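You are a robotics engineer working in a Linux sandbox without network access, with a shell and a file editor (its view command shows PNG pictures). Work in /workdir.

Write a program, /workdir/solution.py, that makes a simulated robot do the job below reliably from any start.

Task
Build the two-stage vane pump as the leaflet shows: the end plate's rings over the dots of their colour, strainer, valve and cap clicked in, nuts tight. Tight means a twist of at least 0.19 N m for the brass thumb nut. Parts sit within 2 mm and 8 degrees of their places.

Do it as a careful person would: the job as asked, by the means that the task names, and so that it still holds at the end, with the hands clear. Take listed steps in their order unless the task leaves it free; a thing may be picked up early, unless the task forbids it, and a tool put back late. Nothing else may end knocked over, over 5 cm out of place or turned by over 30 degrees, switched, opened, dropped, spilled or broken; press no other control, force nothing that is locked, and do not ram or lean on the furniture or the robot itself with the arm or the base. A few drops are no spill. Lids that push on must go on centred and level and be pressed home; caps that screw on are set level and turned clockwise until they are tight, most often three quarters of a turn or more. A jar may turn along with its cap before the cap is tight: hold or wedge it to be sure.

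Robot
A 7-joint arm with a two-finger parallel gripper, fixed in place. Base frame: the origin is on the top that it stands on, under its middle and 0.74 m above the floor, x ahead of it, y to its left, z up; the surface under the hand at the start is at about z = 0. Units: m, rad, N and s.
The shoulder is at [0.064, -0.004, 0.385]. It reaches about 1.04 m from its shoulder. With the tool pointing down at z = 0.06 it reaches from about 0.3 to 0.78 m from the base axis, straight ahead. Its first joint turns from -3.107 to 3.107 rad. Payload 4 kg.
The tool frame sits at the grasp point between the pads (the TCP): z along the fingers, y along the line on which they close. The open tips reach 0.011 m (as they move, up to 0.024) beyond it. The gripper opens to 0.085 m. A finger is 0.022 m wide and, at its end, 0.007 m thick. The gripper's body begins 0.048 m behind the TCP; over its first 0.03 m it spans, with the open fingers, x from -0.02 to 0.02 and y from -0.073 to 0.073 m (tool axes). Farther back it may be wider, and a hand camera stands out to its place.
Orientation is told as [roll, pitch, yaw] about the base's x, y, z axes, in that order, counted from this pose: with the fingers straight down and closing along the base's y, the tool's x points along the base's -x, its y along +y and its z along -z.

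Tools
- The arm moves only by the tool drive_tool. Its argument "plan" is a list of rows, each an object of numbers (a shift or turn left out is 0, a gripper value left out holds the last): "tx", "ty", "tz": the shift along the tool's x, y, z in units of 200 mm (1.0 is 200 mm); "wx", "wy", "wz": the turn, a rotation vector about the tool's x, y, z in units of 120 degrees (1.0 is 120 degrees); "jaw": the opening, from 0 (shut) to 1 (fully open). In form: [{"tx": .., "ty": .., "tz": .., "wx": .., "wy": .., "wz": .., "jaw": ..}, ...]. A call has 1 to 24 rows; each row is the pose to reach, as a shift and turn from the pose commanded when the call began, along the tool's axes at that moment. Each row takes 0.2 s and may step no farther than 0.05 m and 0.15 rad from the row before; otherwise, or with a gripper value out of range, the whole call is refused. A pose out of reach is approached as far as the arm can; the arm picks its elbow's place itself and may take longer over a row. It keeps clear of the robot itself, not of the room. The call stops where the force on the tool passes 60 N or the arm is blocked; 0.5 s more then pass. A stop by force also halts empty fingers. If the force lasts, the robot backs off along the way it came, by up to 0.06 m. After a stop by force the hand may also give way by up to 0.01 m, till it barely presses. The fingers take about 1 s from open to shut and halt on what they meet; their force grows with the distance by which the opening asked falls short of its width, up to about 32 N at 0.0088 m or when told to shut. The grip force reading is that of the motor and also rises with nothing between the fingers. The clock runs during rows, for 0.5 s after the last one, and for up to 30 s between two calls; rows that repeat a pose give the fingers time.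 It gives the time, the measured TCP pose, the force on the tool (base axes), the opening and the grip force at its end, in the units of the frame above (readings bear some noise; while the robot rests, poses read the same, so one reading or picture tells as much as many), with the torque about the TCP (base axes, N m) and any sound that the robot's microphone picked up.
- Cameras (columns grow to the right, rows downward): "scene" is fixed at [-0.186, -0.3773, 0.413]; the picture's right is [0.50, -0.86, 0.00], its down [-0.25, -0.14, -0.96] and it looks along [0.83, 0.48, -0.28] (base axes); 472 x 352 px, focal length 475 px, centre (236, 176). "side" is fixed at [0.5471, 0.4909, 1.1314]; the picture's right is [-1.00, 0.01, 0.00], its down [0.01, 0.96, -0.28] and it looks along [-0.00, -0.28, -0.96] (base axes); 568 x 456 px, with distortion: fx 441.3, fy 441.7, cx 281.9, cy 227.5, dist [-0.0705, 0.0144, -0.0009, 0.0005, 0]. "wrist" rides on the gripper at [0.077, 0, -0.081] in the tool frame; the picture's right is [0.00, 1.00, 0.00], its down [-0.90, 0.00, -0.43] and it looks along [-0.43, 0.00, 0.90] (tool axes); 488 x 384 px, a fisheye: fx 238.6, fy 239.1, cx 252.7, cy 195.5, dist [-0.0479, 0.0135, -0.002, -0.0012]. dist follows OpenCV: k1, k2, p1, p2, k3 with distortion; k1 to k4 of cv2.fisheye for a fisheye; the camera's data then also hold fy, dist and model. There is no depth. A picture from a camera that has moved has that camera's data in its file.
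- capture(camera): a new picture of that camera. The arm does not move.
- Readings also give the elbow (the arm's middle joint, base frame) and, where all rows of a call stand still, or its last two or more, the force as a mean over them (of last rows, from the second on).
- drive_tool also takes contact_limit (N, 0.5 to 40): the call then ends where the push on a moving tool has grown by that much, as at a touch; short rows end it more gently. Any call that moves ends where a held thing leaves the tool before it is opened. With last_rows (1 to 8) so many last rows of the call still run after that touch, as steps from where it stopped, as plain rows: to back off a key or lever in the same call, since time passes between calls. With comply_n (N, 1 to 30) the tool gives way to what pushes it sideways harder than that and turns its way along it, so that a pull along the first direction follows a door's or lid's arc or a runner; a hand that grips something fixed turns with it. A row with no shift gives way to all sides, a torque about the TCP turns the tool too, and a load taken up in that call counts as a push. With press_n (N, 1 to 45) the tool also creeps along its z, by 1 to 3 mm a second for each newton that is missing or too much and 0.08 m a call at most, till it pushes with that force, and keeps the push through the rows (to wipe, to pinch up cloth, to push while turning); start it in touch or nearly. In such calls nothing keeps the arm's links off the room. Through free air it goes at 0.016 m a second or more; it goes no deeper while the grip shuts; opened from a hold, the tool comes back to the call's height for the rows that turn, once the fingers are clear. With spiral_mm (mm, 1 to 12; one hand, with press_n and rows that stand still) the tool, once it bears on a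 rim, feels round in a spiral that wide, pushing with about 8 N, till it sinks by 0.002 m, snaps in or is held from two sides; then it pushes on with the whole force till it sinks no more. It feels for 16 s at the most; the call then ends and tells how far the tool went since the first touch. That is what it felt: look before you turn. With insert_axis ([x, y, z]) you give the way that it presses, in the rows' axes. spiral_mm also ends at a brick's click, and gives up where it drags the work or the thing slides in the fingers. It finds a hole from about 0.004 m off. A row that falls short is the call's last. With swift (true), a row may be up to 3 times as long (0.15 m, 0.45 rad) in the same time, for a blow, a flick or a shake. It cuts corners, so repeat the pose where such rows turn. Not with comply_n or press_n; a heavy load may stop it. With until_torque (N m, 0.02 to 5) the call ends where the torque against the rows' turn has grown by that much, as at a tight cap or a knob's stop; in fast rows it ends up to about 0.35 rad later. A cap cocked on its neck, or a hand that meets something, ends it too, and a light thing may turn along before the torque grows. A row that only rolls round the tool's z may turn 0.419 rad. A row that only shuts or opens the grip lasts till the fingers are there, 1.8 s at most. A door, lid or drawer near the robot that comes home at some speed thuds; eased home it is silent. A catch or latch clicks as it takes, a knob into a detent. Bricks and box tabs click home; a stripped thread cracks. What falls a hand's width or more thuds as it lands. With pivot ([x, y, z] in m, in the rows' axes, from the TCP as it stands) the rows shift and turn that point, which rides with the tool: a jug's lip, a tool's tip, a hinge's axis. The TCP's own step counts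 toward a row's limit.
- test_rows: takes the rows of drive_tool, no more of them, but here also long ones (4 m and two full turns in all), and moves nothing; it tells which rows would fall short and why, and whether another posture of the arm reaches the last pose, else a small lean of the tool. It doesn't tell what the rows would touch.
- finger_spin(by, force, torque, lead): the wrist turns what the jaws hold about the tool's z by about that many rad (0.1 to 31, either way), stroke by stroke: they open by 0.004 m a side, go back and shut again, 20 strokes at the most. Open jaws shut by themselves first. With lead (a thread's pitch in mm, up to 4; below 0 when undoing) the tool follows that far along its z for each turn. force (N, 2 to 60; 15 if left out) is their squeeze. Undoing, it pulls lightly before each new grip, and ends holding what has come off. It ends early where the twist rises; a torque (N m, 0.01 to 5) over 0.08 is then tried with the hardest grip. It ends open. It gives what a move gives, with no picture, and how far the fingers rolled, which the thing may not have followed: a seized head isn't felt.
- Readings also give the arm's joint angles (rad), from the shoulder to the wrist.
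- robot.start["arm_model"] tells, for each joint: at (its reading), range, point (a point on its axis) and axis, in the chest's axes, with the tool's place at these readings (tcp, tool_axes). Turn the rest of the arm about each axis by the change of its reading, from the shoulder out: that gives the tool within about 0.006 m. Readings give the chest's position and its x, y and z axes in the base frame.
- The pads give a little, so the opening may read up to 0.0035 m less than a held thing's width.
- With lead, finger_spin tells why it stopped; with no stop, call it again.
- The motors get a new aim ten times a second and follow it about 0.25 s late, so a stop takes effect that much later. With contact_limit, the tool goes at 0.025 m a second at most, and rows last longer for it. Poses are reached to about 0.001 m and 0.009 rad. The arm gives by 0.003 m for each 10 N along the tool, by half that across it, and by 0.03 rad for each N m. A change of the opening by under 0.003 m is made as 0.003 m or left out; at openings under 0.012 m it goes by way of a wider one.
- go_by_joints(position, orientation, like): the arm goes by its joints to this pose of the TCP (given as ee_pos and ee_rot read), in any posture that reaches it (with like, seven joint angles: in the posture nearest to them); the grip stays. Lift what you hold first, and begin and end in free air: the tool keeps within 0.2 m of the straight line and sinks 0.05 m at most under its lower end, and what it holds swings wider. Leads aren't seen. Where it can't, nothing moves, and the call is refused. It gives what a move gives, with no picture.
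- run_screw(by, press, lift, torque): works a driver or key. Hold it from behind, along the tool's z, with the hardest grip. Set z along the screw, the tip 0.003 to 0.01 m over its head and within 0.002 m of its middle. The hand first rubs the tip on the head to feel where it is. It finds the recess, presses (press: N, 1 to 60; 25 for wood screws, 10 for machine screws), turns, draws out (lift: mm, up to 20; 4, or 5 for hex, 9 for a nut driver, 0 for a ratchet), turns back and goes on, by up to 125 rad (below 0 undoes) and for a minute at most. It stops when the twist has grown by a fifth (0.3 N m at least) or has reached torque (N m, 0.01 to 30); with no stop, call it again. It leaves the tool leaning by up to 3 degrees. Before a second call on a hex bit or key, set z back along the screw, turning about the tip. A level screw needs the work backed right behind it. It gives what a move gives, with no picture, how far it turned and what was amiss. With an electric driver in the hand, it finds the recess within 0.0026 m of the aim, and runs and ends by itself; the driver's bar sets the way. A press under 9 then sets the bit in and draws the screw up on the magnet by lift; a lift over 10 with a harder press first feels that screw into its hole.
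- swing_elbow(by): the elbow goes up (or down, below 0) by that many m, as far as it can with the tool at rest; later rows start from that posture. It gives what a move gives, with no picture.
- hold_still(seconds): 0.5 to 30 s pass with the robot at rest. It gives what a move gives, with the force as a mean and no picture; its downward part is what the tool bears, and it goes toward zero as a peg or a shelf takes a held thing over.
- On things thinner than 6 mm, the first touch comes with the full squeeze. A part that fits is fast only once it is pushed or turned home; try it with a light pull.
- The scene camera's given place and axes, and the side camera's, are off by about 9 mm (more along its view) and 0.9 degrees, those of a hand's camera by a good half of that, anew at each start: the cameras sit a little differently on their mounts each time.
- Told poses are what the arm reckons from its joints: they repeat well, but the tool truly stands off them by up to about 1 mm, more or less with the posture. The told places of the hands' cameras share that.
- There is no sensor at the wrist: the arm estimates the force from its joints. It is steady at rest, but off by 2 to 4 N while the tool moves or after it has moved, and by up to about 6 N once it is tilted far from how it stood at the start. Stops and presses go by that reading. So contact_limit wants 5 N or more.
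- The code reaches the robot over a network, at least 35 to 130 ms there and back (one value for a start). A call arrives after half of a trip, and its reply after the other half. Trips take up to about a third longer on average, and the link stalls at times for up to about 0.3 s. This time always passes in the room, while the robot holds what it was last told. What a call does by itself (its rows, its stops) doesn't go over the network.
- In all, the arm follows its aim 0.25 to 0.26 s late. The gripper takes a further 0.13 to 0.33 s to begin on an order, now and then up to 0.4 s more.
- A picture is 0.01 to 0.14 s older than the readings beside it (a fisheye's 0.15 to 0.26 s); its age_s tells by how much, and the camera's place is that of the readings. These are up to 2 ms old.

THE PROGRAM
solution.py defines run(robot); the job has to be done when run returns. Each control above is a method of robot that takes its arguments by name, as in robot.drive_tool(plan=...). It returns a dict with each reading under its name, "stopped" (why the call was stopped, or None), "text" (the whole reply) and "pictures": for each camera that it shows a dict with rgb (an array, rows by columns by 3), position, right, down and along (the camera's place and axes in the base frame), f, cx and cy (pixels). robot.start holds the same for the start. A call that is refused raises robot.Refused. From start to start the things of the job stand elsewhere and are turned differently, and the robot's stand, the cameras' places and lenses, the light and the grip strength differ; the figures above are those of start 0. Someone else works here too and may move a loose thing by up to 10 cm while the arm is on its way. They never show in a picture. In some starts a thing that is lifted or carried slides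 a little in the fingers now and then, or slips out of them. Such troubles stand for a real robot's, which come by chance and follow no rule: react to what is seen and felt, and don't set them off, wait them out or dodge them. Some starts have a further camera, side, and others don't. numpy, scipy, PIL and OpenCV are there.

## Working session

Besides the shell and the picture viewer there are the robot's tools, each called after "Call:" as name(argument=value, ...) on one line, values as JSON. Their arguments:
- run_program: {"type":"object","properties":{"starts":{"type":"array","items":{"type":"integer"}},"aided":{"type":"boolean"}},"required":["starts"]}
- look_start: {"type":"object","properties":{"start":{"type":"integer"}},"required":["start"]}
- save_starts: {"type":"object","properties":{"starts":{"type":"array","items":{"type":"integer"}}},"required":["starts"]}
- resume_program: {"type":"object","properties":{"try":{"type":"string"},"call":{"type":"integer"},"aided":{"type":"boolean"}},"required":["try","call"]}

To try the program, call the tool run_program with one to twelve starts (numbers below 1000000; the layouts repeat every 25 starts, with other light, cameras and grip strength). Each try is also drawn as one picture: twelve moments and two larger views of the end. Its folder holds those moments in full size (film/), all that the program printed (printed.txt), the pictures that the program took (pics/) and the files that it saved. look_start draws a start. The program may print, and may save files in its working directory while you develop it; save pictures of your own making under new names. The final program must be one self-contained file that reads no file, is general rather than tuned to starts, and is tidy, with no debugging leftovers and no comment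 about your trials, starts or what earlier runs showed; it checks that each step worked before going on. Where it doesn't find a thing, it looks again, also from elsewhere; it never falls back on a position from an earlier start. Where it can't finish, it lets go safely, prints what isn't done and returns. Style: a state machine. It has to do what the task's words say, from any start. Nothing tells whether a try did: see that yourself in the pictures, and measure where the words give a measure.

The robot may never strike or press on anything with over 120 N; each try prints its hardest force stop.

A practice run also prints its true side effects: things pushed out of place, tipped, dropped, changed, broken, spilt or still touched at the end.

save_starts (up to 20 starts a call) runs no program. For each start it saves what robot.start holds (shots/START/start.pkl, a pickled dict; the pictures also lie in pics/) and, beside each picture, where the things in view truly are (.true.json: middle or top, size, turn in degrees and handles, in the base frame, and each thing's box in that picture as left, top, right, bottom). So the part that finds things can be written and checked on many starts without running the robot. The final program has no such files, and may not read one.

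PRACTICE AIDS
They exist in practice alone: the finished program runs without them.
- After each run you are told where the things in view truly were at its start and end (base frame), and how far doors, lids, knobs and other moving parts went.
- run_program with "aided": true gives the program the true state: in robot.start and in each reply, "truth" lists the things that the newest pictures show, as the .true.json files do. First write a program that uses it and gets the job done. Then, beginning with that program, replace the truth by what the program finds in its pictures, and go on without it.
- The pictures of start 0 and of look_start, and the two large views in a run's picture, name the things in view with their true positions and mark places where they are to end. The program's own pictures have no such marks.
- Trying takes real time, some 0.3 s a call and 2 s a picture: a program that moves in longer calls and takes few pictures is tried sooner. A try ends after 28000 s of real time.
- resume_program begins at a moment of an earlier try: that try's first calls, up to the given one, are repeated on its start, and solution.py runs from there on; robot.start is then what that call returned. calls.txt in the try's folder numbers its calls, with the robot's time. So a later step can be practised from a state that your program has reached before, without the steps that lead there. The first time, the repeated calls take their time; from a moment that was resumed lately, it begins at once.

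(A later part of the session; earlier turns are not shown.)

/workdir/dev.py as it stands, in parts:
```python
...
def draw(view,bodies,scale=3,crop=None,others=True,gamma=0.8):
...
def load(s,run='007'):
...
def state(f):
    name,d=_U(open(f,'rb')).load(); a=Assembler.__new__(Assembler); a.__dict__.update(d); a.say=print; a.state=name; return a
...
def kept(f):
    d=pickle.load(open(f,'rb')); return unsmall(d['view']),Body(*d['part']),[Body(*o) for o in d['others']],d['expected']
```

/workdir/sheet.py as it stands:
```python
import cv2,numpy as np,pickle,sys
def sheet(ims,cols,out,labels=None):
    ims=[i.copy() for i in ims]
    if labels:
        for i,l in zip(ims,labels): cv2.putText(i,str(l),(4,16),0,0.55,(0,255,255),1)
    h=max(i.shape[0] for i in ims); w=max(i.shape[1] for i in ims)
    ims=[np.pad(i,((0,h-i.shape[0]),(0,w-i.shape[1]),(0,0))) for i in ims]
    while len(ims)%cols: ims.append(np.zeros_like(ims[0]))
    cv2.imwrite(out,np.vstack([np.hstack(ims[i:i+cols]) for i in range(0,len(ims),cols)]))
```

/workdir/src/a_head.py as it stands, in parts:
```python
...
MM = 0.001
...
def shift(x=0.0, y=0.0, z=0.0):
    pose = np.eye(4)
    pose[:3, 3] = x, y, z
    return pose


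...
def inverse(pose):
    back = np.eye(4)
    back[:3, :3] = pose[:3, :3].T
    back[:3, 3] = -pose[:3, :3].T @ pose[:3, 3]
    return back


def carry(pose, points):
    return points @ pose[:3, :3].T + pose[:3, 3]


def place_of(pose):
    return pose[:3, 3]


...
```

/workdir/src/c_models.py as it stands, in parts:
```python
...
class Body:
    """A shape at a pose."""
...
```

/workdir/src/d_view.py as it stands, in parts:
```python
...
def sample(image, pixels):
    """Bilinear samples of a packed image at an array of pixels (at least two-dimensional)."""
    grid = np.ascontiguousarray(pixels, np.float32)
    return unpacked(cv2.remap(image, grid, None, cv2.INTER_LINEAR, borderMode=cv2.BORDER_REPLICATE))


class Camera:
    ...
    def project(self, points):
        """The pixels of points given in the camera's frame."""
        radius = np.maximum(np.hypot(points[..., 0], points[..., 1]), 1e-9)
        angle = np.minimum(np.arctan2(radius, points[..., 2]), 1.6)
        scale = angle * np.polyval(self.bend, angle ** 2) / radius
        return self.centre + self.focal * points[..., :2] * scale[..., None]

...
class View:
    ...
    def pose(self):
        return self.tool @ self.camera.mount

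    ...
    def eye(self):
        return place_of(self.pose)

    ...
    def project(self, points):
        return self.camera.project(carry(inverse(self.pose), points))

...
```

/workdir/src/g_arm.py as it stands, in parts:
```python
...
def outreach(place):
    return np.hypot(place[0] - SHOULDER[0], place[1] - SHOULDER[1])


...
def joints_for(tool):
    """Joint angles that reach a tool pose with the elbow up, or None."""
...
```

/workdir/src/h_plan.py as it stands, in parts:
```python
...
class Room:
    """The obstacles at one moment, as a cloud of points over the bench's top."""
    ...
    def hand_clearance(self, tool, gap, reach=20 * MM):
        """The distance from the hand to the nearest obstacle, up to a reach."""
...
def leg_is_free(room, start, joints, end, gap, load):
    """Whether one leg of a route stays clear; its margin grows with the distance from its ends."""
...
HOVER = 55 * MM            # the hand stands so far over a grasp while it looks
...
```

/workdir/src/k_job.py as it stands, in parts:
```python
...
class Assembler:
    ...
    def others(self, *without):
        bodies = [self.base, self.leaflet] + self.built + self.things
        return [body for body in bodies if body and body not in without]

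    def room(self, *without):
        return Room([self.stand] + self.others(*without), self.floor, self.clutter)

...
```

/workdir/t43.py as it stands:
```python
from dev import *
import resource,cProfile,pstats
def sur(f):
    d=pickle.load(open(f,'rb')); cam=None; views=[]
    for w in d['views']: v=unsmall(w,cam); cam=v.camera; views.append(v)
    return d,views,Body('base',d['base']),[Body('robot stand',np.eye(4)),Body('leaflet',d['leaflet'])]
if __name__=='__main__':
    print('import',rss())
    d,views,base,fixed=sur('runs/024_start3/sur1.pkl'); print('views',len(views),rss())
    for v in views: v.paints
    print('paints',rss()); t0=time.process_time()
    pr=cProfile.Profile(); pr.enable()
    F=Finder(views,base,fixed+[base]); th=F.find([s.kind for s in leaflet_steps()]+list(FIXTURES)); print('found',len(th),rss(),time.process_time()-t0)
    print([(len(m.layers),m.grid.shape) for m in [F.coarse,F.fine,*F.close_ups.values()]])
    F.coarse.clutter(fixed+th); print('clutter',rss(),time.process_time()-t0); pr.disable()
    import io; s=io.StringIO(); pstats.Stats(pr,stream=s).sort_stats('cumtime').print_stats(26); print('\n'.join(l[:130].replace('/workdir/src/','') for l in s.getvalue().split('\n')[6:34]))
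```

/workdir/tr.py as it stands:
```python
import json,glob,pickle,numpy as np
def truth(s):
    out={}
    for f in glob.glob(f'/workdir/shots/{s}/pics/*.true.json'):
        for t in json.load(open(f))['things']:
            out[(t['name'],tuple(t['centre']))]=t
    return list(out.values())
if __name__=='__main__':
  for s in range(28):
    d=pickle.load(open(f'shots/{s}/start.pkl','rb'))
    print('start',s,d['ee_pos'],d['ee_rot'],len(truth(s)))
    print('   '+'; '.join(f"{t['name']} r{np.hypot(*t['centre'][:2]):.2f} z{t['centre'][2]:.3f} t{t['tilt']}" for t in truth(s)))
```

View /workdir/v/a.png

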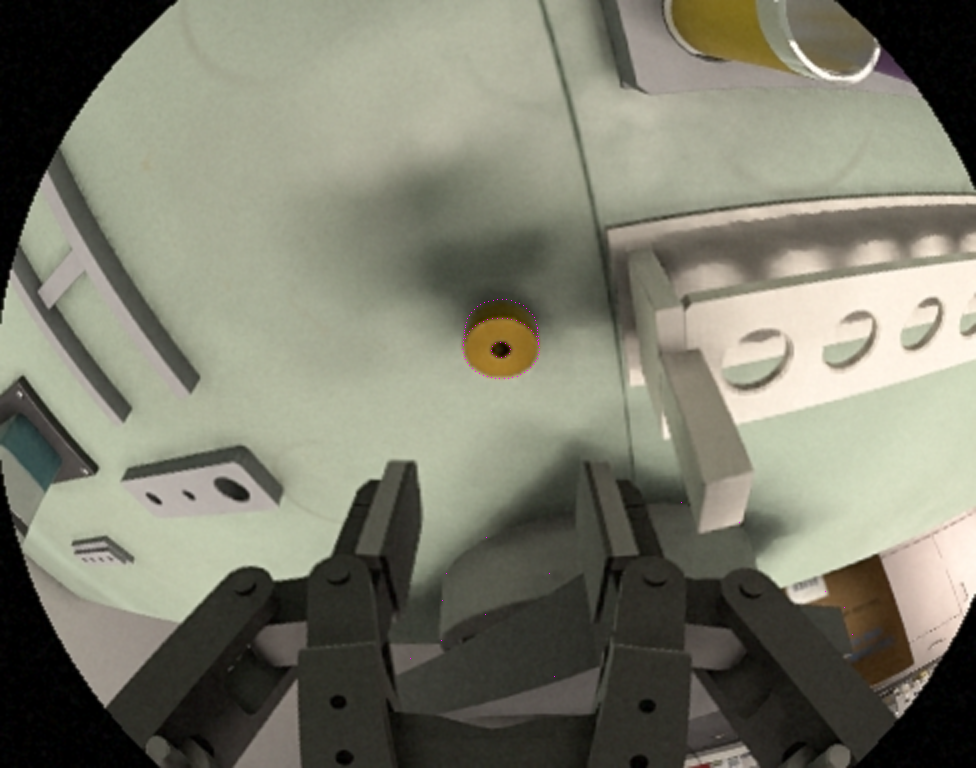

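```bash
cd /workdir && export OMP_NUM_THREADS=1; cat > t45.py <<'E'
from t43 import *
import matplotlib; matplotlib.use('Agg')
E
python3 -c "import matplotlib" 2>&1; cat > t45.py <<'E'
from t43 import *
def plan_img(d,views,base,clutter,things,z=0,res=1.5):
    xs=np.arange(-0.65,0.65,res*MM); ys=np.arange(-0.4,0.4,res*MM)
    P=carry(base.pose,np.stack([*np.meshgrid(xs,ys[::-1]),np.zeros((len(ys),len(xs)))+z],-1))
    acc=np.zeros((len(ys),len(xs),4),'f4')
    for v in views:
        px=v.project(P); w=(v.eye[2]/np.linalg.norm(P-v.eye,axis=2))**12*(sample(v.usable,px)>0.99)
        acc[...,:3]+=w[...,None]*sample(v.image,px); acc[...,3]+=w
    im=(255*np.clip(acc[...,:3]/(acc[...,3:]+1e-9),0,1)[...,::-1]).astype(np.uint8).copy(); im2=im.copy()
    L=carry(inverse(base.pose),clutter); L=L[np.argsort(L[:,2])]
    for x,y,h in L:
        c=cv2.applyColorMap(np.uint8([[min(255,h/0.15*255)]]),cv2.COLORMAP_JET)[0,0].tolist()
        cv2.circle(im2,(int((x+0.65)/res/MM),int((0.4-y)/res/MM)),2,c,-1)
    return im,im2
if __name__=='__main__':
    d,views,base,fixed=sur(sys.argv[1])
    im,im2=plan_img(d,views,base,d['clutter'],d['things']); cv2.imwrite('v/a.png',np.vstack([im,im2]))
E
python3 t45.py runs/031_start5/sur1.pkl
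```

```text
Traceback (most recent call last):
  File "<string>", line 1, in <module>
    import matplotlib
ModuleNotFoundError: No module named 'matplotlib'
```

View /workdir/v/a.png

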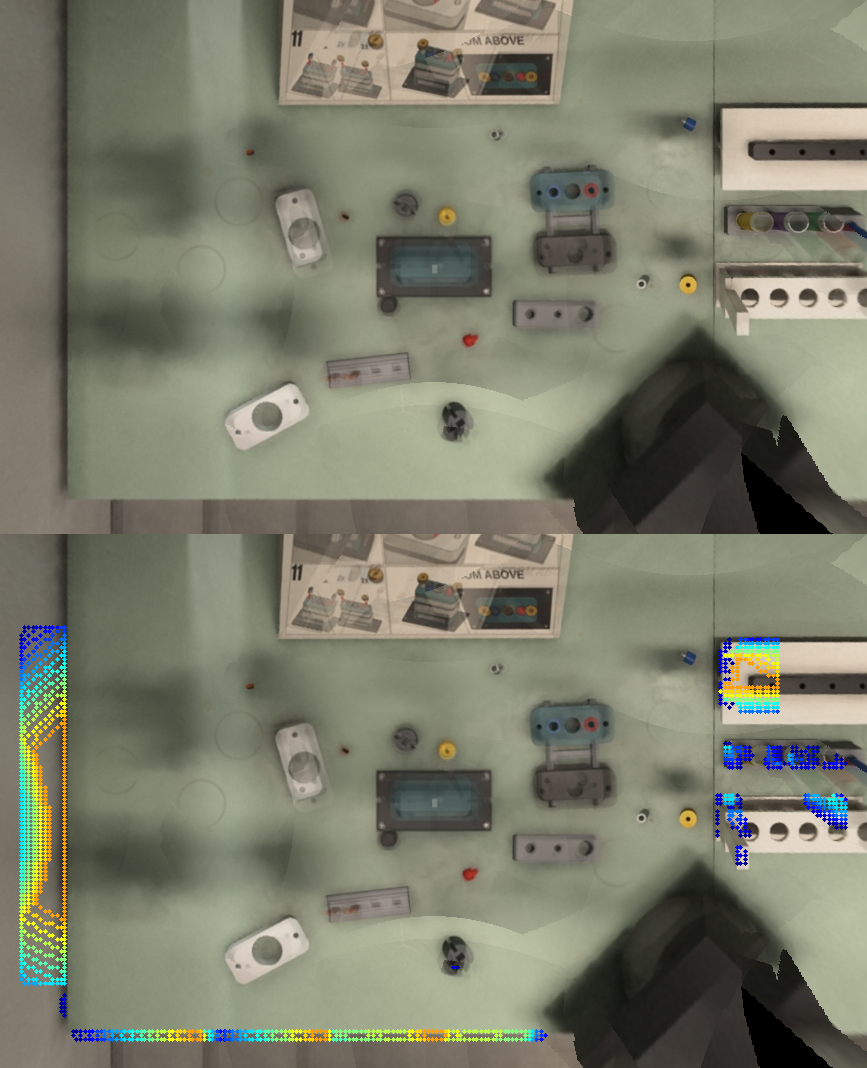

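```bash
cd /workdir && grep -n "" runs/031_start9/log.txt | sed -n '/\[41[0-9] /,/\[50[0-9] /p' | cut -c1-300 | head -40; tail -22 runs/031_start9/legs.txt | head -0; grep -n "" runs/031_start9/calls.txt | sed -n '490,500p'
```

```text
215:bring [410 696s real 895 cpu 168] valve
216:   [414 707s] hand valve sup 0.80 n 73  [-0.4  0.3  0.1] [ 0.  -0.4  0. ] true[-0.7 -0.2  0.5] tilt 1
217:set_down [414 707s real 903 cpu 170] valve
218:   [416 710s] set down 0.6323629420744658 [ 2.4 -2.2  1.7]
219:choose [418 713s real 905 cpu 170] valve
220:approach [418 713s real 906 cpu 170] valve
221:   [418 713s] plan valve hold [ 0.    0.   33.79] up [-0.  0. -1.] True 0.035
222:   [419 714s] TROUBLE there is no free way 
223:recover [419 714s real 907 cpu 170] valve
224:survey [422 720s real 908 cpu 170] valve
225:   [461 778s] surveyed 13 missing [] []
226:choose [461 778s real 997 cpu 200] valve
227:approach [461 778s real 1003 cpu 203] valve
228:   [461 778s] plan valve hold [ 0.    0.   33.79] up [-0.  0. -1.] True 0.035
229:   [465 814s] shown 1.00
230:   [465 814s] hover valve sup 0.78 n 111 merit 0.63 [ 0.1 -0.3 -0. ] [ 0.   0.  -0.2] true[-0.  -0.4  0.8] tilt 0
231:grasp [465 814s real 1010 cpu 204] valve
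232:   [468 819s] gripped 15.9/16.8 36.6 [-0.    0.   33.66] [-1.  -2.8 -0.8]
233:bring [470 821s real 1012 cpu 204] valve
234:   [474 825s] hand valve sup 0.59 n 80  [0.1 0.4 0.3] [ 0.   0.4 -0. ] true[0.4 1.6 1.7] tilt 1
235:insert [474 825s real 1016 cpu 204] valve
236:   [479 829s] settled [ 0.1 -0.2 11.9] [ 0.6 -1.  -0.9]
237:   [480 831s] down [-0.1  0.3  6.5] [ 0.1 -3.2  1.1] stopped in row 3: the force on the tool changed by as much as was asked; the commanded pose now lies on the row's line, as far along as the tool got
238:click [480 831s real 1028 cpu 204] valve
239:   [482 833s] press [-0.2  0.3 -0.4] [-3.0, -6.0, 30.0] [-0.1 -4.6 12.9] heard: snap
240:release [482 833s real 1038 cpu 204] valve
241:check [484 836s real 1043 cpu 204] valve
242:   [487 838s] seat valve sup 0.55 n 105 merit 0.50 [ 0.  -0.5  1.3] [ 0.  0. -0.] true[-0.3  0.3 -0.6] tilt 1
243:   [487 838s] empty strainer sup 0.39 n 104 merit 0.15
244:choose [487 838s real 1045 cpu 204] strainer
245:approach [487 838s real 1074 cpu 217] strainer
246:   [487 838s] plan strainer hold [-11.23   0.    27.11] up [ 0.91 -0.   -0.42] False 0.035
247:   [493 862s] shown 1.00
248:   [493 862s] hover strainer sup 0.57 n 146 merit 0.45 [ 1.  -0.6  0. ] [ 0.   0.  -1.5] true[1.1 1.4 1.4] tilt 90
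249:grasp [493 862s real 1079 cpu 218] strainer
250:   [496 866s] gripped 16.8/16.8 37.0 [-11.18  -0.    27.29] [ 0.3 -0.8  2.2]
251:bring [498 868s real 1080 cpu 218] strainer
252:   refused 2 it found no way there; nothing moved [-1.25  1.02 -0.8   2.29 -1.17 -0.25 -0.61] [0.63 0.12 0.   2.11 0.   0.91 0.  ]
253:   [499 873s] TROUBLE the arm was stopped on its way heard: thud | stopped: the held thing left the tool; the commanded pose is now the measured one
254:recover [499 873s real 1084 cpu 219] strainer
490:490 859.1 s go_by_joints
491:491 860.7 s drive_tool
492:492 861.7 s drive_tool
493:493 861.8 s capture
494:494 863.2 s drive_tool
495:495 864.8 s drive_tool
496:496 866.2 s drive_tool
497:497 867.4 s drive_tool
498:498 868.5 s drive_tool
499:499 873.2 s go_by_joints
500:500 874.4 s drive_tool
```

```bash
cd /workdir && grep -n "" runs/031_start13/log.txt | sed -n '/\[39[0-9] /,/\[46[0-9] /p' | cut -c1-250 | head -30; cat t40.py
```

```text
215:   [393 658s] settled [ 0.6 -0.   9. ] [-1.8  0.   0.8]
216:   [394 660s] down [ 1.6 -0.9  0.1] [-0.8 -0.3 -2.4] heard: snap | stopped in row 3: the force on the tool changed by as much as was asked; the commanded pose now lies on the row's line, as far along as the tool got
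217:click [394 660s real 877 cpu 174] cap
218:   [396 662s] press [ 1.3 -0.4 -1. ] [-6.8, -4.2, 32.7] [-4.7 -2.  10.3] heard: snap
219:release [396 662s real 884 cpu 174] cap
220:check [398 665s real 889 cpu 174] cap
221:   [401 667s] seat cap sup 0.74 n 189 merit 0.40 [-0.   0.3  0.3] [0. 0. 0.] true[-0.8  0.   0.1] tilt 0
222:   [401 667s] empty valve sup 0.25 n 88 merit 0.11
223:choose [401 667s real 890 cpu 174] valve
224:approach [401 667s real 905 cpu 182] valve
225:   [401 667s] plan valve hold [-4.   11.   20.26] up [ 0. -1. -0.] False 0.04
226:   [402 677s] TROUBLE there is no free way 
227:recover [402 677s real 911 cpu 184] valve
228:survey [405 683s real 912 cpu 184] valve
229:   [445 735s] surveyed 13 missing [] []
230:choose [445 735s real 987 cpu 207] valve
231:approach [445 735s real 1004 cpu 221] valve
232:   [445 735s] plan valve hold [  4.   -11.    20.26] up [-0.  1. -0.] False 0.04
233:   [449 770s] shown 1.00
234:   [449 770s] hover valve sup 0.75 n 102 merit 0.60 [-0.2 -0.1  0. ] [0.  0.  0.3] true[-1.   0.4  1.1] tilt 90
235:grasp [449 770s real 1011 cpu 221] valve
236:   [452 774s] gripped 21.3/22.0 37.8 [  4.17 -11.    20.53] [0.3 1.1 1.3]
237:bring [454 777s real 1013 cpu 221] valve
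238:   [458 786s] hand valve sup 0.82 n 74  [-1.   0.5 -1. ] [ 0. -0.  0.] true[-1.5  0.   0.2] tilt 90
239:set_down [458 786s real 1018 cpu 222] valve
240:   [460 788s] set down 1.4570884452261081 [-0.8  1.1  2.4]
from dev import *
from t34 import plot
def states(run,name=None):
    for f in sorted(glob.glob(f'runs/{run}/st/*.pkl'),key=lambda f:int(f.split('/')[-1][:-4])):
        a=state(f); a.n=int(f.split('/')[-1][:-4])
        if name is None or a.state==name: yield a
def describe(a,p):
    near=sorted((round(1e3*b.distance(p.skin).min()),b.kind) for b in a.others(p))[:3]
    print(p.kind,'r %.3f'%outreach(p.middle),carry(inverse(a.base.pose),p.middle)/MM,attitude(p),is_askew(p),'bottom %.1f'%(p.bottom/MM),'yaw-bearing %.0f'%(wrap(yaw_of(p.pose)-bearing(p.middle),np.pi)/DEG),near,'clutter %.0f'%(1e3*p.distance(a.clutter[0]).min()))
if __name__=='__main__':
    a=list(states('024_start16','recover'))[-2]; print(a.n)
    describe(a,a.part); b=list(states('024_start8','recover'))[-2]; describe(b,b.part)
    c=list(states('024_start23','recover'))[-2]; describe(c,c.part)
    sheet([plot(a),plot(b),plot(c)],2,'v/a.png')
```

```bash
cd /workdir && export OMP_NUM_THREADS=1; cat > t44.py <<'E'
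from dev import *
from t40 import *
for f in ('runs/031_start9/st/419.pkl','runs/031_start13/st/402.pkl'):
    a=state(f); print(a.state,a.arm.gap,a.arm.joints,place_of(a.arm.aim),a.arm.aim[:3,2])
    goal=shift(z=HOVER)@a.part.pose@inverse(a.transfer.hold); room=a.room()
    print(' goal',place_of(goal),goal[:3,2],joints_for(goal),'clear start %.1f goal %.1f'%(room.hand_clearance(a.arm.aim,a.arm.gap)/MM,room.hand_clearance(goal,a.arm.gap)/MM), joints_for(a.arm.aim))
    for h in (0.14,0.2,0.28):
        up=shift(z=max(0,h-a.arm.aim[2,3]))@a.arm.aim; g=shift(z=max(0,h-goal[2,3]))@goal
        print('  ',h,joints_for(up),joints_for(up) is not None and leg_is_free(room,a.arm.aim,a.arm.joints,up,a.arm.gap,None),joints_for(g),joints_for(g) is not None and leg_is_free(room,g,joints_for(g),goal,a.arm.gap,None))
    for b in a.others(): 
        c=Room([b],a.floor).hand_clearance(a.arm.aim,a.arm.gap)
        if c<0.01: print('   near',b.kind,c)
E
python3 t44.py; awk '{print $2,$3,$4,$5,$6,$7,$8,$9,$10}' runs/031_start9/legs.txt | sed -n '30,50p'
```

```text
recover 0.0348 [ 0.14  1.14 -0.03  2.42  0.75 -1.04  0.43] [0.4  0.24 0.06] [ 0.27  0.66 -0.7 ]
 goal [0.4  0.26 0.09] [-0. -0. -1.] [0.65 0.79 0.   1.91 0.   0.44 0.  ] clear start 18.1 goal 20.0 [ 0.16  1.14  0.    2.42  0.76 -1.06  0.41]
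   0.14 None False [0.65 0.67 0.   1.9  0.   0.57 0.  ] True
   0.2 None False [0.65 0.55 0.   1.85 0.   0.73 0.  ] True
   0.28 [ 0.16  0.31  0.    2.42  1.46 -0.65 -0.59] False [0.65 0.42 0.   1.75 0.   0.97 0.  ] True
recover 0.0399 [ 0.22  0.59 -0.03  1.99  0.01  0.55  0.54] [0.45 0.1  0.16] [ 0.01  0.01 -1.  ]
 goal [ 0.16 -0.08  0.08] [-0.5  -0.02 -0.87] [-0.27  0.86  0.    2.47 -2.68 -0.35 -0.16] clear start 20.0 goal 13.6 [ 0.24  0.59  0.    1.98 -0.03  0.55  0.56]
   0.14 [ 0.24  0.59  0.    1.98 -0.03  0.55  0.56] True [-0.27  0.64  0.    2.47 -2.85 -0.55  0.02] True
   0.2 [ 0.24  0.51  0.    1.95 -0.02  0.68  0.56] True None False
   0.28 [ 0.24  0.37  0.    1.84 -0.02  0.92  0.55] True None False
12.3s [ 0.43 -0.29 0.05 0.39 0.68 -0.42 -3.98]
5.5s [-0.2 -0.12 -0.04 0.26 -0.32 -0.38 1.61] miss
5.5s [-0.18 0.12 -0. -0.27 -0.34 0.39 1.62] miss
5.6s [ 0.3 0.5 0. -0.93 0.35 -0.21 -1.62]
5.0s [ 0.2 0.19 0.24 -1.02 -0.19 1.46 -1.32]
5.2s [ 0.05 -0.39 -0.01 0.95 0.01 -0.56 1.56]
3.2s [-0.12 -0.25 -0.03 0.45 0.02 -0.21 0.85] miss
3.2s [ 0.14 0.25 0.04 -0.52 -0.03 0.27 -0.83]
3.5s [ 0.39 0.65 0.04 -1.07 0.05 0.27 -0.89]
4.1s [-0.48 -0.91 -0.09 1.31 -0.12 -0.4 1.05] miss
1.9s [-0.42 -0.17 0. 0.15 0.12 0.18 0.38] miss
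9.3s [ 0.23 0.12 -0.01 0.11 0.66 -0.17 -2.99]
6.7s [-0.21 -0.06 0.04 0.24 -0.42 -0.49 1.81] miss
7.4s [-0.24 0.07 -0.02 -0.25 -0.87 0.49 2.27] miss
6.6s [ 0.46 -0.36 0.02 0.34 0.6 -0.02 -1.99]
1.6s [ 0.27 0.06 -0.03 -0.09 0.07 -0.23 -0.07]
2.5s [ 0.04 0.09 -0.01 0.07 0.01 -0.59 0.
2.3s [-0.21 0.25 0.02 -0.58 -0.03 0.34 0.01] miss
2.7s [-0.09 -0.41 -0.01 0.8 0.01 -0.18 -0. ]
1.7s [-0.13 -0.19 0.01 0.3 -0.01 0.12 0.02] miss
2.2s [-0.2 -0.25 -0.01 0.55 0.01 -0.3 -0.01] miss
```

```bash
cd /workdir && export OMP_NUM_THREADS=1; grep -n "" runs/031_start12/log.txt | sed -n '/\[22[0-9] /,/\[36[0-9] /p' | cut -c1-200 | head -40; cat > t44.py <<'E'
from dev import *
from t40 import *
ims=[]
for f in sorted(glob.glob('runs/031_start12/k/*hover_short_stator*')):
    v,p,o,e=kept(f); print(f,p.middle,outreach(p.middle)); ims.append(draw(v,[p],scale=1.2,others=False))
a=state('runs/031_start12/st/225.pkl'); print(a.pull.way,a.pull.hook)
d=pickle.load(open('runs/031_start12/sur2.pkl','rb')); print([t for t in d['truth'] if t['name']=='short stator'], [Body(*t).middle for t in d['things'] if t[0]=='short stator'])
sheet(ims,2,'v/a.png')
E
python3 t44.py | cut -c1-600
```

```text
113:   [220 375s] down [-0.4 -0.2 -0.3] [-1.5  0.8  2.2] 
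114:release [220 375s real 584 cpu 121] short rotor
115:check [222 378s real 586 cpu 121] short rotor
116:   [225 380s] seat short rotor sup 0.56 n 170 merit 0.29 [ 0.   0.4 -0.9] [ 0.  -0.   0.2] true[-0.3  1.5  1.5] tilt 0
117:   [225 380s] empty short stator sup 0.31 n 208 merit 0.10
118:choose [225 380s real 587 cpu 121] short stator
119:drag [225 380s real 588 cpu 122] short stator
120:   [229 386s] shown 1.00
121:   [229 386s] hover short stator sup 0.82 n 251 merit 0.78 [-0.2 -0.1  0. ] [ 0. -0.  0.] true[1.3 1.5 0.8] tilt 0
122:   [234 399s] drawn None [-0.5  1.2 -1.6]
123:   [239 405s] shown 1.00
124:   [239 405s] hover short stator sup 0.16 n 251 merit 0.00 [ 1.3  1.  -0. ] [ 0. -0.  4.] true[227.  100.7   0.8] tilt 0
125:   [239 405s] TROUBLE the short stator isn't where it was 
126:recover [239 405s real 598 cpu 123] short stator
127:survey [242 409s real 600 cpu 123] short stator
128:   [282 464s] surveyed 13 missing ['spacer'] ['short stator 0.62 lying', 'short vane 0.39 standing', 'strainer 0.38 lying']
129:choose [282 464s real 694 cpu 161] short stator
130:make_room [282 464s real 1483 cpu 679] short stator
131:approach [282 464s real 1484 cpu 680] short stator
132:   [282 464s] plan nut hold [-0.    0.01 25.62] up [ 0. -0. -1.] False 0.043
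133:   [286 499s] shown 1.00
134:   [286 499s] hover nut sup 0.62 n 102 merit 0.59 [ 0.3  0.2 -0. ] [ 0.  -0.   0.1] true[ 0.9  0.5 -0. ] tilt 0
135:grasp [286 499s real 1492 cpu 680] short stator
136:   [289 504s] gripped 24.7/24.6 36.6 [-0.08  0.   25.48] [-1.5  0.6  0.7]
137:bring [291 506s real 1495 cpu 680] short stator
138:   [296 515s] hand nut sup 0.55 n 72  [-0.1  0.1  0.8] [-0.   0.6  0. ] true[1.  1.7 1.6] tilt 1
139:set_down [296 515s real 1502 cpu 681] short stator
140:   [298 518s] set down -0.5238081979885378 [-0.8  1.3  1.4]
141:choose [300 520s real 1504 cpu 681] short stator
142:make_room [300 520s real 1740 cpu 916] short stator
143:   [300 520s] TROUBLE the short stator can't be grasped 
144:recover [300 520s real 1740 cpu 916] short stator
145:survey [303 556s real 1746 cpu 916] short stator
146:   [342 611s] surveyed 13 missing [] ['short vane 0.37 standing', 'spacer 0.30 standing', 'spacer 0.27 standing']
147:choose [342 611s real 1798 cpu 948] short stator
148:drag [342 611s real 1822 cpu 971] short stator
149:   [347 649s] shown 1.00
150:   [347 649s] hover short stator sup 0.62 n 266 merit 0.58 [-0.4 -0.2  0. ] [-0.   0.  -0.4] true[ 2.1  1.  -0.4] tilt 0
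151:   [352 661s] drawn None [ 1.5  0.5 -0.8]
152:   [357 666s] shown 1.00
runs/031_start12/k/0229_hover_short_stator.pkl [0.85 0.28 0.01] 0.832616148826861
runs/031_start12/k/0239_hover_short_stator.pkl [0.7  0.22 0.01] 0.6818896167608766
runs/031_start12/k/0347_hover_short_stator.pkl [0.93 0.32 0.01] 0.927387414340253
runs/031_start12/k/0357_hover_short_stator.pkl [0.82 0.28 0.01] 0.8098515067840578
runs/031_start12/k/0361_hover_short_stator.pkl [0.82 0.28 0.01] 0.8110265539344023
[-0.14 -0.05  0.  ] [[ 0.86  0.33  0.4  -0.01]
 [ 0.3  -0.94  0.14 -0.  ]
 [ 0.42  0.   -0.91  0.03]
 [ 0.    0.    0.    1.  ]]
[{'name': 'short stator', 'centre': [0.847, 0.277, 0.009], 'size': [0.116, 0.054, 0.018], 'yaw': 77.0, 'tilt': 0, 'foot_top_z': [0.0, 0.018]}, {'name': 'short stator', 'centre': [0.931, 0.325, 0.009], 'size': [0.116, 0.054, 0.018], 'yaw': 69.0, 'tilt': 0, 'foot_top_z': [0.0, 0.018]}] [array([ 0.6 , -0.19,  0.04])]
```

View /workdir/v/a.png

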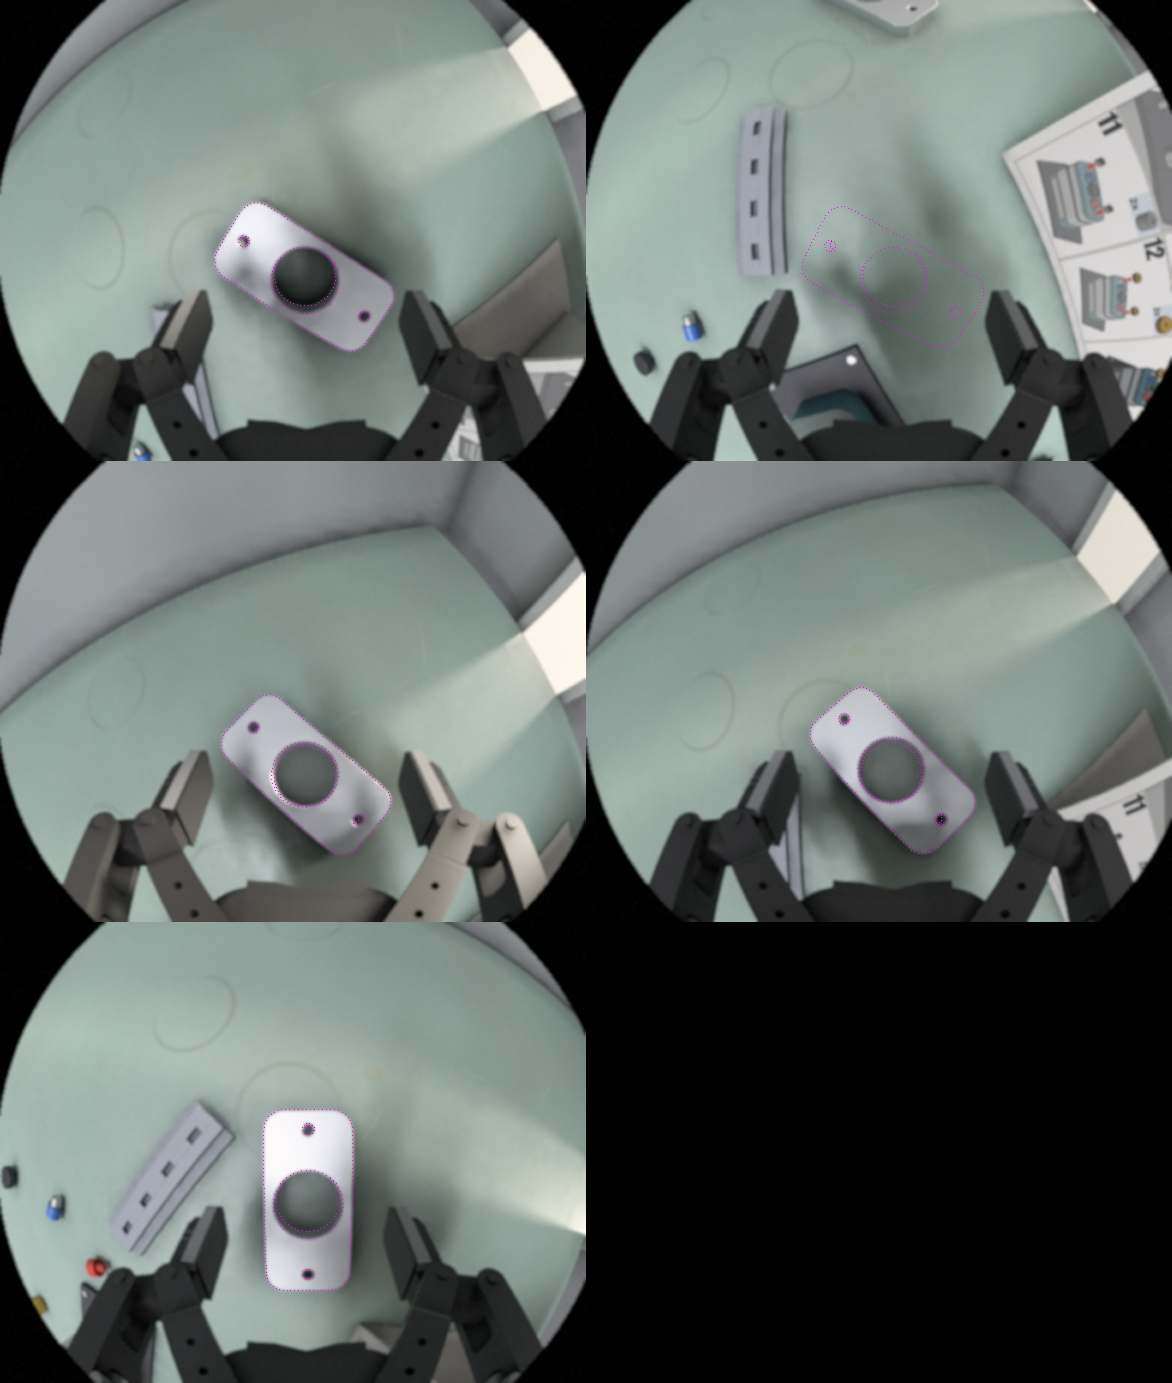

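```bash
cd /workdir && grep -n "" runs/031_start11/log.txt | sed -n '/\[7[45][0-9] /,/\[86[0-9] /p' | cut -c1-220 | head -60; grep -n "" runs/031_start7/log.txt | grep -B8 -A3 "567 " | cut -c1-200 | head -20
```

```text
364:   [741 1302s] settled [-0.1  0.1 33.1] [ 0.5 -0.4  0.9]
365:   [742 1304s] down [-0.1 -0.2  0.3] [ 0.9 -1.2  4.6] 
366:release [742 1304s real 1670 cpu 499] spacer
367:check [744 1307s real 1673 cpu 499] spacer
368:   [747 1310s] seat spacer sup 0.73 n 80 merit 0.29 [ 0.   0.3 -0.1] [ 0. -0.  0.] true[-1.   1.2  0.2] tilt 0
369:   [747 1310s] empty nut sup 0.32 n 90 merit 0.00
370:choose [747 1310s real 1675 cpu 500] nut
371:approach [747 1310s real 1675 cpu 500] nut
372:   [747 1310s] plan nut hold [-0.02 -0.   32.12] up [ 0.  0. -1.] True 0.043
373:   [752 1316s] shown 1.00
374:   [752 1316s] hover nut sup 0.69 n 103 merit 0.65 [-0.1 -0.5 -0. ] [-0.   0.  -0.4] true[-0.2  0.8 -0. ] tilt 0
375:grasp [752 1316s real 1678 cpu 500] nut
376:   [755 1320s] gripped 24.8/24.6 29.9 [ 0.32 -0.   31.85] [-0.3 -1.5  1.3]
377:bring [757 1322s real 1680 cpu 500] nut
378:   [761 1327s] hand nut sup 0.76 n 79  [-0.6 -0.2  1. ] [-0.  1.  0.] true[0.2 2.  1. ] tilt 0
379:insert [761 1327s real 1682 cpu 500] nut
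380:   [766 1331s] settled [ 0.2 -0.1 16.9] [ 0.5 -1.   0. ]
381:   [767 1332s] down [ 0.8 -1.   5.1] [ 0.6 -0.6  1.9] stopped in row 4: the force on the tool changed by as much as was asked; the commanded pose now lies on the row's line, as far along as the tool got
382:screw [767 1332s real 1685 cpu 500] nut
383:   [768 1397s] spin 3.8 fingers rolled: 16.232 | strokes: 6
384:   [769 1457s] spin 3.1 fingers rolled: 12.566 | strokes: 5
385:   [770 1517s] spin 7.0 fingers rolled: 8.744 | strokes: 4 | stopped: the grip shut on nothing
386:   [771 1519s] spin 7.1 fingers rolled: 0.0 | strokes: 0 | stopped: the jaws are shut, and hold nothing
387:   [772 1521s] spin 7.1 fingers rolled: 0.0 | strokes: 0 | stopped: the jaws are shut, and hold nothing
388:   [773 1523s] spin 7.1 fingers rolled: 0.0 | strokes: 0 | stopped: the jaws are shut, and hold nothing
389:   [774 1525s] spin 7.1 fingers rolled: 0.0 | strokes: 0 | stopped: the jaws are shut, and hold nothing
390:   [775 1527s] spin 7.1 fingers rolled: 0.0 | strokes: 0 | stopped: the jaws are shut, and hold nothing
391:   [775 1527s] TROUBLE the nut doesn't get tight fingers rolled: 0.0 | strokes: 0 | stopped: the jaws are shut, and hold nothing
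392:recover [775 1527s real 1767 cpu 500] nut
393:survey [779 1532s real 1769 cpu 500] nut
394:   [818 1584s] surveyed 13 missing [] []
395:choose [818 1584s real 1801 cpu 511] nut
396:approach [818 1584s real 1801 cpu 511] nut
397:   [818 1584s] plan nut hold [-0.02 -0.   32.12] up [ 0.  0. -1.] True 0.043
398:   [822 1600s] shown 0.97
399:   [822 1600s] hover nut sup 0.70 n 102 merit 0.64 [ 0.1 -0.4 -0. ] [-0.   0.  -0.1] true[-0.7  1.8 -0.2] tilt 0
400:grasp [822 1600s real 1805 cpu 511] nut
401:   [825 1604s] gripped 24.4/24.6 29.6 [ 0.35 -0.   32.33] [0.7 0.7 1.8]
402:insert [825 1604s real 1807 cpu 511] nut
403:   [825 1604s] settled [ 0.1 -0.6  0.4] [0.7 0.7 1.8]
404:   [826 1605s] down [ 0.1 -0.7  0.4] [-1.8  0.5  5.2] 
405:screw [826 1605s real 1809 cpu 511] nut
406:   [827 1641s] spin 0.6 fingers rolled: 3.683 | strokes: 5 | stopped: the twist at the wrist rose to the torque asked for
407:   [828 1654s] spin 0.8 fingers rolled: 0.297 | strokes: 2 | stopped: the twist at the wrist rose to the torque asked for
408:   [829 1664s] last 1.1 fingers rolled: 1.501 | strokes: 2
409:release [829 1664s real 1876 cpu 511] nut
410:check [831 1666s real 1877 cpu 511] nut
411:   [834 1668s] seat nut sup 0.73 n 102 merit 0.60 [ 0.1 -0.1 -0.5] [-0.  0. -0.] true[-0.9  2.   0.8] tilt 0
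412:   [834 1668s] empty nut sup 0.27 n 101 merit 0.00
413:choose [834 1668s real 1878 cpu 511] nut
414:approach [834 1668s real 1878 cpu 512] nut
415:   [834 1668s] plan nut hold [-0.01  0.01 25.62] up [ 0. -0. -1.] True 0.043
416:   [838 1678s] shown 1.00
417:   [838 1678s] hover nut sup 0.64 n 105 merit 0.61 [-0.2 -0.6 -0. ] [-0.  0. -0.] true[-0.4  1.4 -0.4] tilt 0
418:grasp [838 1678s real 1881 cpu 512] nut
419:   [845 1686s] gripped 24.4/24.6 29.7 [-0.12  0.   25.19] [0.3 0.1 1.8]
420:bring [847 1688s real 1885 cpu 512] nut
421:   [850 1691s] hand nut sup 0.60 n 71  [-0.7 -0.1 -0.4] [-0.  -0.4 -0. ] true[-0.7  2.3 -0.8] tilt 0
422:insert [850 1691s real 1888 cpu 512] nut
423:   [851 1692s] settled [ 0.1  0.1 17.1] [1.3 0.3 1.1]
256:choose [557 929s real 1118 cpu 260] valve
257:approach [557 929s real 1119 cpu 261] valve
258:   [557 929s] plan valve hold [ 0.    0.   33.79] up [-0.  0. -1.] True 0.035
259:   [561 935s] shown 1.00
260:   [561 935s] hover valve sup 0.84 n 111 merit 0.63 [-0.6 -0.7 -0. ] [-0.   0.  -0.2] true[ 0.8 -0.7  0.2] tilt 0
261:grasp [561 935s real 1122 cpu 261] valve
262:   [564 940s] gripped 16.0/16.8 33.6 [-0.24  0.   33.73] [-1.5 -0.5 -0.5]
263:bring [566 942s real 1125 cpu 261] valve
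264:   [567 943s] TROUBLE the arm was stopped on its way stopped in row 1: the held thing left the tool; the commanded pose is now the measured one
265:recover [567 943s real 1125 cpu 261] valve
266:survey [571 949s real 1127 cpu 261] valve
267:   [611 1007s] surveyed 13 missing [] ['spacer 0.34 standing']
268:choose [611 1007s real 1201 cpu 284] valve
```

```bash
cd /workdir && grep -B12 "TROUBLE the fingers" runs/031_start10/log.txt | cut -c1-180 | grep -v "^\(approach\|grasp\|choose\)"; echo; grep -B7 "TROUBLE the fingers" runs/031_start14/log.txt runs/031_start11/log.txt -h | cut -c1-180| grep -v "^\(approach\|grasp\|choose\)"; grep -h "plan valve\|gripped" runs/031_start14/log.txt | sed -n '11,18p' | cut -c1-150;  grep -A8 "plan tall vane" runs/031_start11/log.txt | grep "plan\|hover\|gripp\|touch" | cut -c1-150; sed -n '1,75p' src/c_models.py
```

```text
   [217 392s] down [1.1 0.5 0.2] [ 1.6 -1.5  1.9] stopped in row 6: the force on the tool changed by as much as was asked; the commanded pose now lies on the row's line, as far alo
release [217 392s real 558 cpu 98] short rotor
check [219 395s real 559 cpu 98] short rotor
   [222 398s] seat short rotor sup 0.70 n 153 merit 0.37 [ 0.1 -0.2 -1. ] [-0.   0.   0.8] true[ 0.1 -1.   1.9] tilt 0
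   [222 398s] empty short stator sup 0.31 n 209 merit 0.10
   [222 398s] plan short stator hold [-5.8  -0.   24.61] up [ 0.42  0.   -0.91] True 0.072
   [227 405s] shown 1.00
   [227 405s] hover short stator sup 0.83 n 250 merit 0.79 [ 0.1 -0.1  0. ] [-0.   0.   0.2] true[-0.5 -1.3  0.3] tilt 0
   [229 409s] touch 12.057875994861904 [ 0.8 -1.6  0.9]
   [229 409s] TROUBLE the fingers met something stopped in row 5: the force on the tool changed by as much as was asked; the commanded pose now lies on the row's line, as far along

   [390 624s] plan valve hold [ 0.    0.   33.79] up [-0.  0. -1.] True 0.035
   [395 635s] shown 1.00
   [395 635s] hover valve sup 0.81 n 111 merit 0.67 [-0.2 -0.8  0. ] [ 0. -0. -0.] true[ 0.1 -0.4  0.4] tilt 0
   [399 640s] gripped 0.0/16.8 29.5 [-0.25  0.   33.97] [-0.9  0.3 -0.3]
   [400 642s] TROUBLE the fingers haven't got the valve 
--
   [210 390s] plan tall vane hold [-18.98  -0.07  36.47] up [ 0.89  0.   -0.45] False 0.028
   [214 426s] shown 1.00
   [214 426s] hover tall vane sup 0.72 n 108 merit 0.64 [-1.1  1.8  0. ] [ 0.  -0.   0.8] true[-1.5  1.2 -0.6] tilt 90
   [217 430s] gripped 0.0/10.0 21.5 [-18.69  -0.    36.83] [ 0.1  1.3 -0.3]
   [218 432s] TROUBLE the fingers haven't got the tall vane 
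   [336 535s] gripped 26.3/26.8 36.9 [-14.15  -0.    24.46] [-1.7  0.1  0.6]
   [355 577s] gripped 26.3/26.8 37.0 [ 0.05  0.   30.07] [-0.7  0.1  0.5]
   [371 593s] plan valve hold [-12.1    0.    27.57] up [ 0.91 -0.   -0.42] False 0.035
   [380 606s] gripped 16.5/16.8 37.1 [-11.63  -0.    27.49] [-1.2 -0.6  1.2]
   [390 624s] plan valve hold [ 0.    0.   33.79] up [-0.  0. -1.] True 0.035
   [399 640s] gripped 0.0/16.8 29.5 [-0.25  0.   33.97] [-0.9  0.3 -0.3]
   [443 706s] plan valve hold [ 0.69  0.   31.99] up [-0.5   0.   -0.87] False 0.035
   [451 749s] gripped 16.0/16.8 36.8 [ 0.43  0.   31.97] [-0.5 -2.4 -2.3]
   [108 192s] plan tall vane hold [-4.    0.   41.41] up [-0.  0. -1.] True 0.023
   [113 200s] hover tall vane sup 0.70 n 70 merit 0.48 [ 0.5 -0.9 -0. ] [ 0.  -0.   1.9] true[-0.5  1.3  0.8] tilt 0
   [120 208s] gripped 4.8/4.9 26.8 [-3.89  0.   41.93] [1.1 0.3 1. ]
   [166 268s] plan tall vane hold [-10.52   0.    41.19] up [ 0.17  0.   -0.98] True 0.023
   [170 306s] hover tall vane sup 0.89 n 68 merit 0.64 [-0.4 -0.1  0. ] [ 0.  -0.   0.4] true[-0.6  0.8 -0.5] tilt 0
   [173 310s] gripped 5.2/4.9 27.4 [-10.65   0.    40.91] [-0.1 -0.2  1.9]
   [187 328s] plan tall vane hold [ 8.49  0.07 24.61] up [-1.   -0.    0.03] False 0.028
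   [192 367s] hover tall vane sup 0.76 n 108 merit 0.67 [-0.2 -0.8 -0. ] [-0.   0.  -0.5] true[-0.5  1.1  1.6] tilt 90
   [199 375s] gripped 10.4/10.0 29.7 [ 8.82  0.   24.75] [ 0.3 -1.1  1.5]
   [210 390s] plan tall vane hold [-18.98  -0.07  36.47] up [ 0.89  0.   -0.45] False 0.028
   [214 426s] hover tall vane sup 0.72 n 108 merit 0.64 [-1.1  1.8  0. ] [ 0.  -0.   0.8] true[-1.5  1.2 -0.6] tilt 90
   [217 430s] gripped 0.0/10.0 21.5 [-18.69  -0.    36.83] [ 0.1  1.3 -0.3]
   [261 494s] plan tall vane hold [ 6.9   0.   45.44] up [-0.61 -0.   -0.79] False 0.028
   [266 533s] hover tall vane sup 0.87 n 82 merit 0.71 [ 0.5 -0.7 -0. ] [-0.   0.  -0.4] true[0.7 1.8 0.7] tilt 90
   [268 536s] touch -1.560730500457682 [0.3 0.1 0.8]
   [270 539s] gripped 10.4/10.0 29.9 [ 7.81  0.   45.1 ] [-0.3  0.1  0.4]
   [280 561s] plan tall vane hold [ 4.    0.   41.41] up [-0.  0. -1.] True 0.023
   [285 576s] hover tall vane sup 0.96 n 109 merit 0.72 [-0.5  0.6  0. ] [-0.   0.  -0.1] true[-0.2  1.8  0.7] tilt 180
   [290 582s] gripped 5.2/4.9 27.3 [ 3.62  0.   41.45] [ 1.3 -0.6  1.8]

# ---------------------------------------------------------------------------------------------
# The things of the job
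# ---------------------------------------------------------------------------------------------

STUD_X, PORT_X, SHAFT_Y, VANE_X = 46, 26, -2.6, 14.7
LEAFLET_LEAN = 29.6 * DEG


def slab(height, *more):
    """A layer of the pump's stack, with its two stud holes."""
    return Shape(Block(116, 53.8, 0, height, corner=12),
                 *(disc(7.2, -1, height + 1, x, kind=HOLE) for x in (-STUD_X, STUD_X)),
                 *more, step=2.5)


def stator(height):
    return slab(height, disc(42.6, -1, height + 1, kind=HOLE))


def rotor(height):
    return Shape(disc(35.6, 0, height), Block(8.6, 11.6, -1, height + 1, kind=HOLE),
                 *(Block(12, 5.6, -1, height + 1, x, kind=HOLE) for x in (-15.1, 15.1)))


def plug(stem, length, head, height, bevel):
    return Shape(disc(stem, 0, length), disc(head, length, height - bevel),
                 disc(head - 2 * bevel, height - bevel, height, kind=BEVEL), step=1.2)


SHAPES = {
    "base": Shape(Block(170.4, 90.4, 0, 7.2), Block(115.7, 53.3, 7.2, 38, corner=12),
                  Block(8, 11, 38, 95, 0, SHAFT_Y), Block(5, 8, 95, 97.7, 0, SHAFT_Y, 0, BEVEL),
                  *(disc(5.6, 38, 132, x) for x in (-STUD_X, STUD_X)), step=3),
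    "valve holder": Shape(Block(124, 40, 0, 12, corner=4), disc(21.8, -1, 13, 40, kind=HOLE),
                          disc(9, -1, 13, 0, kind=HOLE), disc(12.6, -1, 13, -40, kind=HOLE),
                          step=2.5),
    "vane holder": Shape(Block(124, 39.6, 0, 8), Block(124, 23.8, 8, 14),
                         *(Block(11.2, 6.2, 8, 15, x, kind=HOLE) for x in (-45, -15, 15, 45)),
                         step=2.5),
    "plate rest": Shape(*(Block(8, 160, 0, 12, x) for x in (-34, 34)), Block(60, 12, 0, 6),
                        step=2.5),
    "leaflet": Shape(Block(420, 3, 5, 303), step=8),
    "robot stand": Shape(Block(212, 348, 60, 100, 15, 42), disc(220, 0, 60), disc(100, 100, 450, 60),
                         disc(80, 100, 700, -55, 165), step=50),
    "tall rotor": rotor(29.4),
    "short rotor": rotor(17.4),
    "tall stator": stator(30),
    "short stator": stator(18),
    "tall vane": Shape(Block(10, 4.9, 0, 29), step=1.2),
    "short vane": Shape(Block(10, 4.9, 0, 17), step=1.2),
    "middle plate": slab(8, disc(21.8, -1, 9, kind=HOLE)),
    "end plate": slab(10, disc(21.8, -1, 11, kind=HOLE), disc(12.7, -1, 11, -PORT_X, kind=HOLE),
                      disc(9.1, -1, 11, PORT_X, kind=HOLE),
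                      *(disc(20.5, 10, 10, x, kind=PAINT) for x in (-PORT_X, PORT_X))),
    "cap": plug(20.6, 5, 26.8, 18, 1.2),
    "valve": plug(7.7, 8, 16.8, 22, 3.3),
    "strainer": plug(11.4, 8, 16.8, 22, 0.8),
    "spacer": Shape(disc(14, 0, 16), disc(7, -1, 17, kind=HOLE), step=1.2),
    "nut": Shape(disc(14, 0, 3), disc(24.6, 3, 14), disc(6.3, -1, 15, kind=HOLE)),
}

ROUND = {"tall rotor", "short rotor", "cap", "valve", "strainer", "spacer", "nut"}
PLUGS = {"cap", "valve", "strainer"}
VANES = {"tall vane", "short vane"}
ONE_WAY_UP = PLUGS | {"end plate", "nut"}
PAINT_OF = {"base": "teal", "end plate": "teal", "tall vane": "brown", "short vane": "brown",
            "valve": "red", "strainer": "blue", "nut": "brass"}
GRIP_BAND = {"cap": (5, 16.8), "valve": (8, 18.7), "strainer": (8, 21.2), "nut": (3, 14)}

RING_POINTS = np.array([(PORT_X + 8.3 * np.cos(a), 8.3 * np.sin(a), 10.1) for a in range(19)]) * MM
DOT_POINTS = np.array(list(itertools.product(range(30, 41, 2), (-26.8, 26.8), range(17, 28, 2)))) * MM


def repeat_angle(kind):
```

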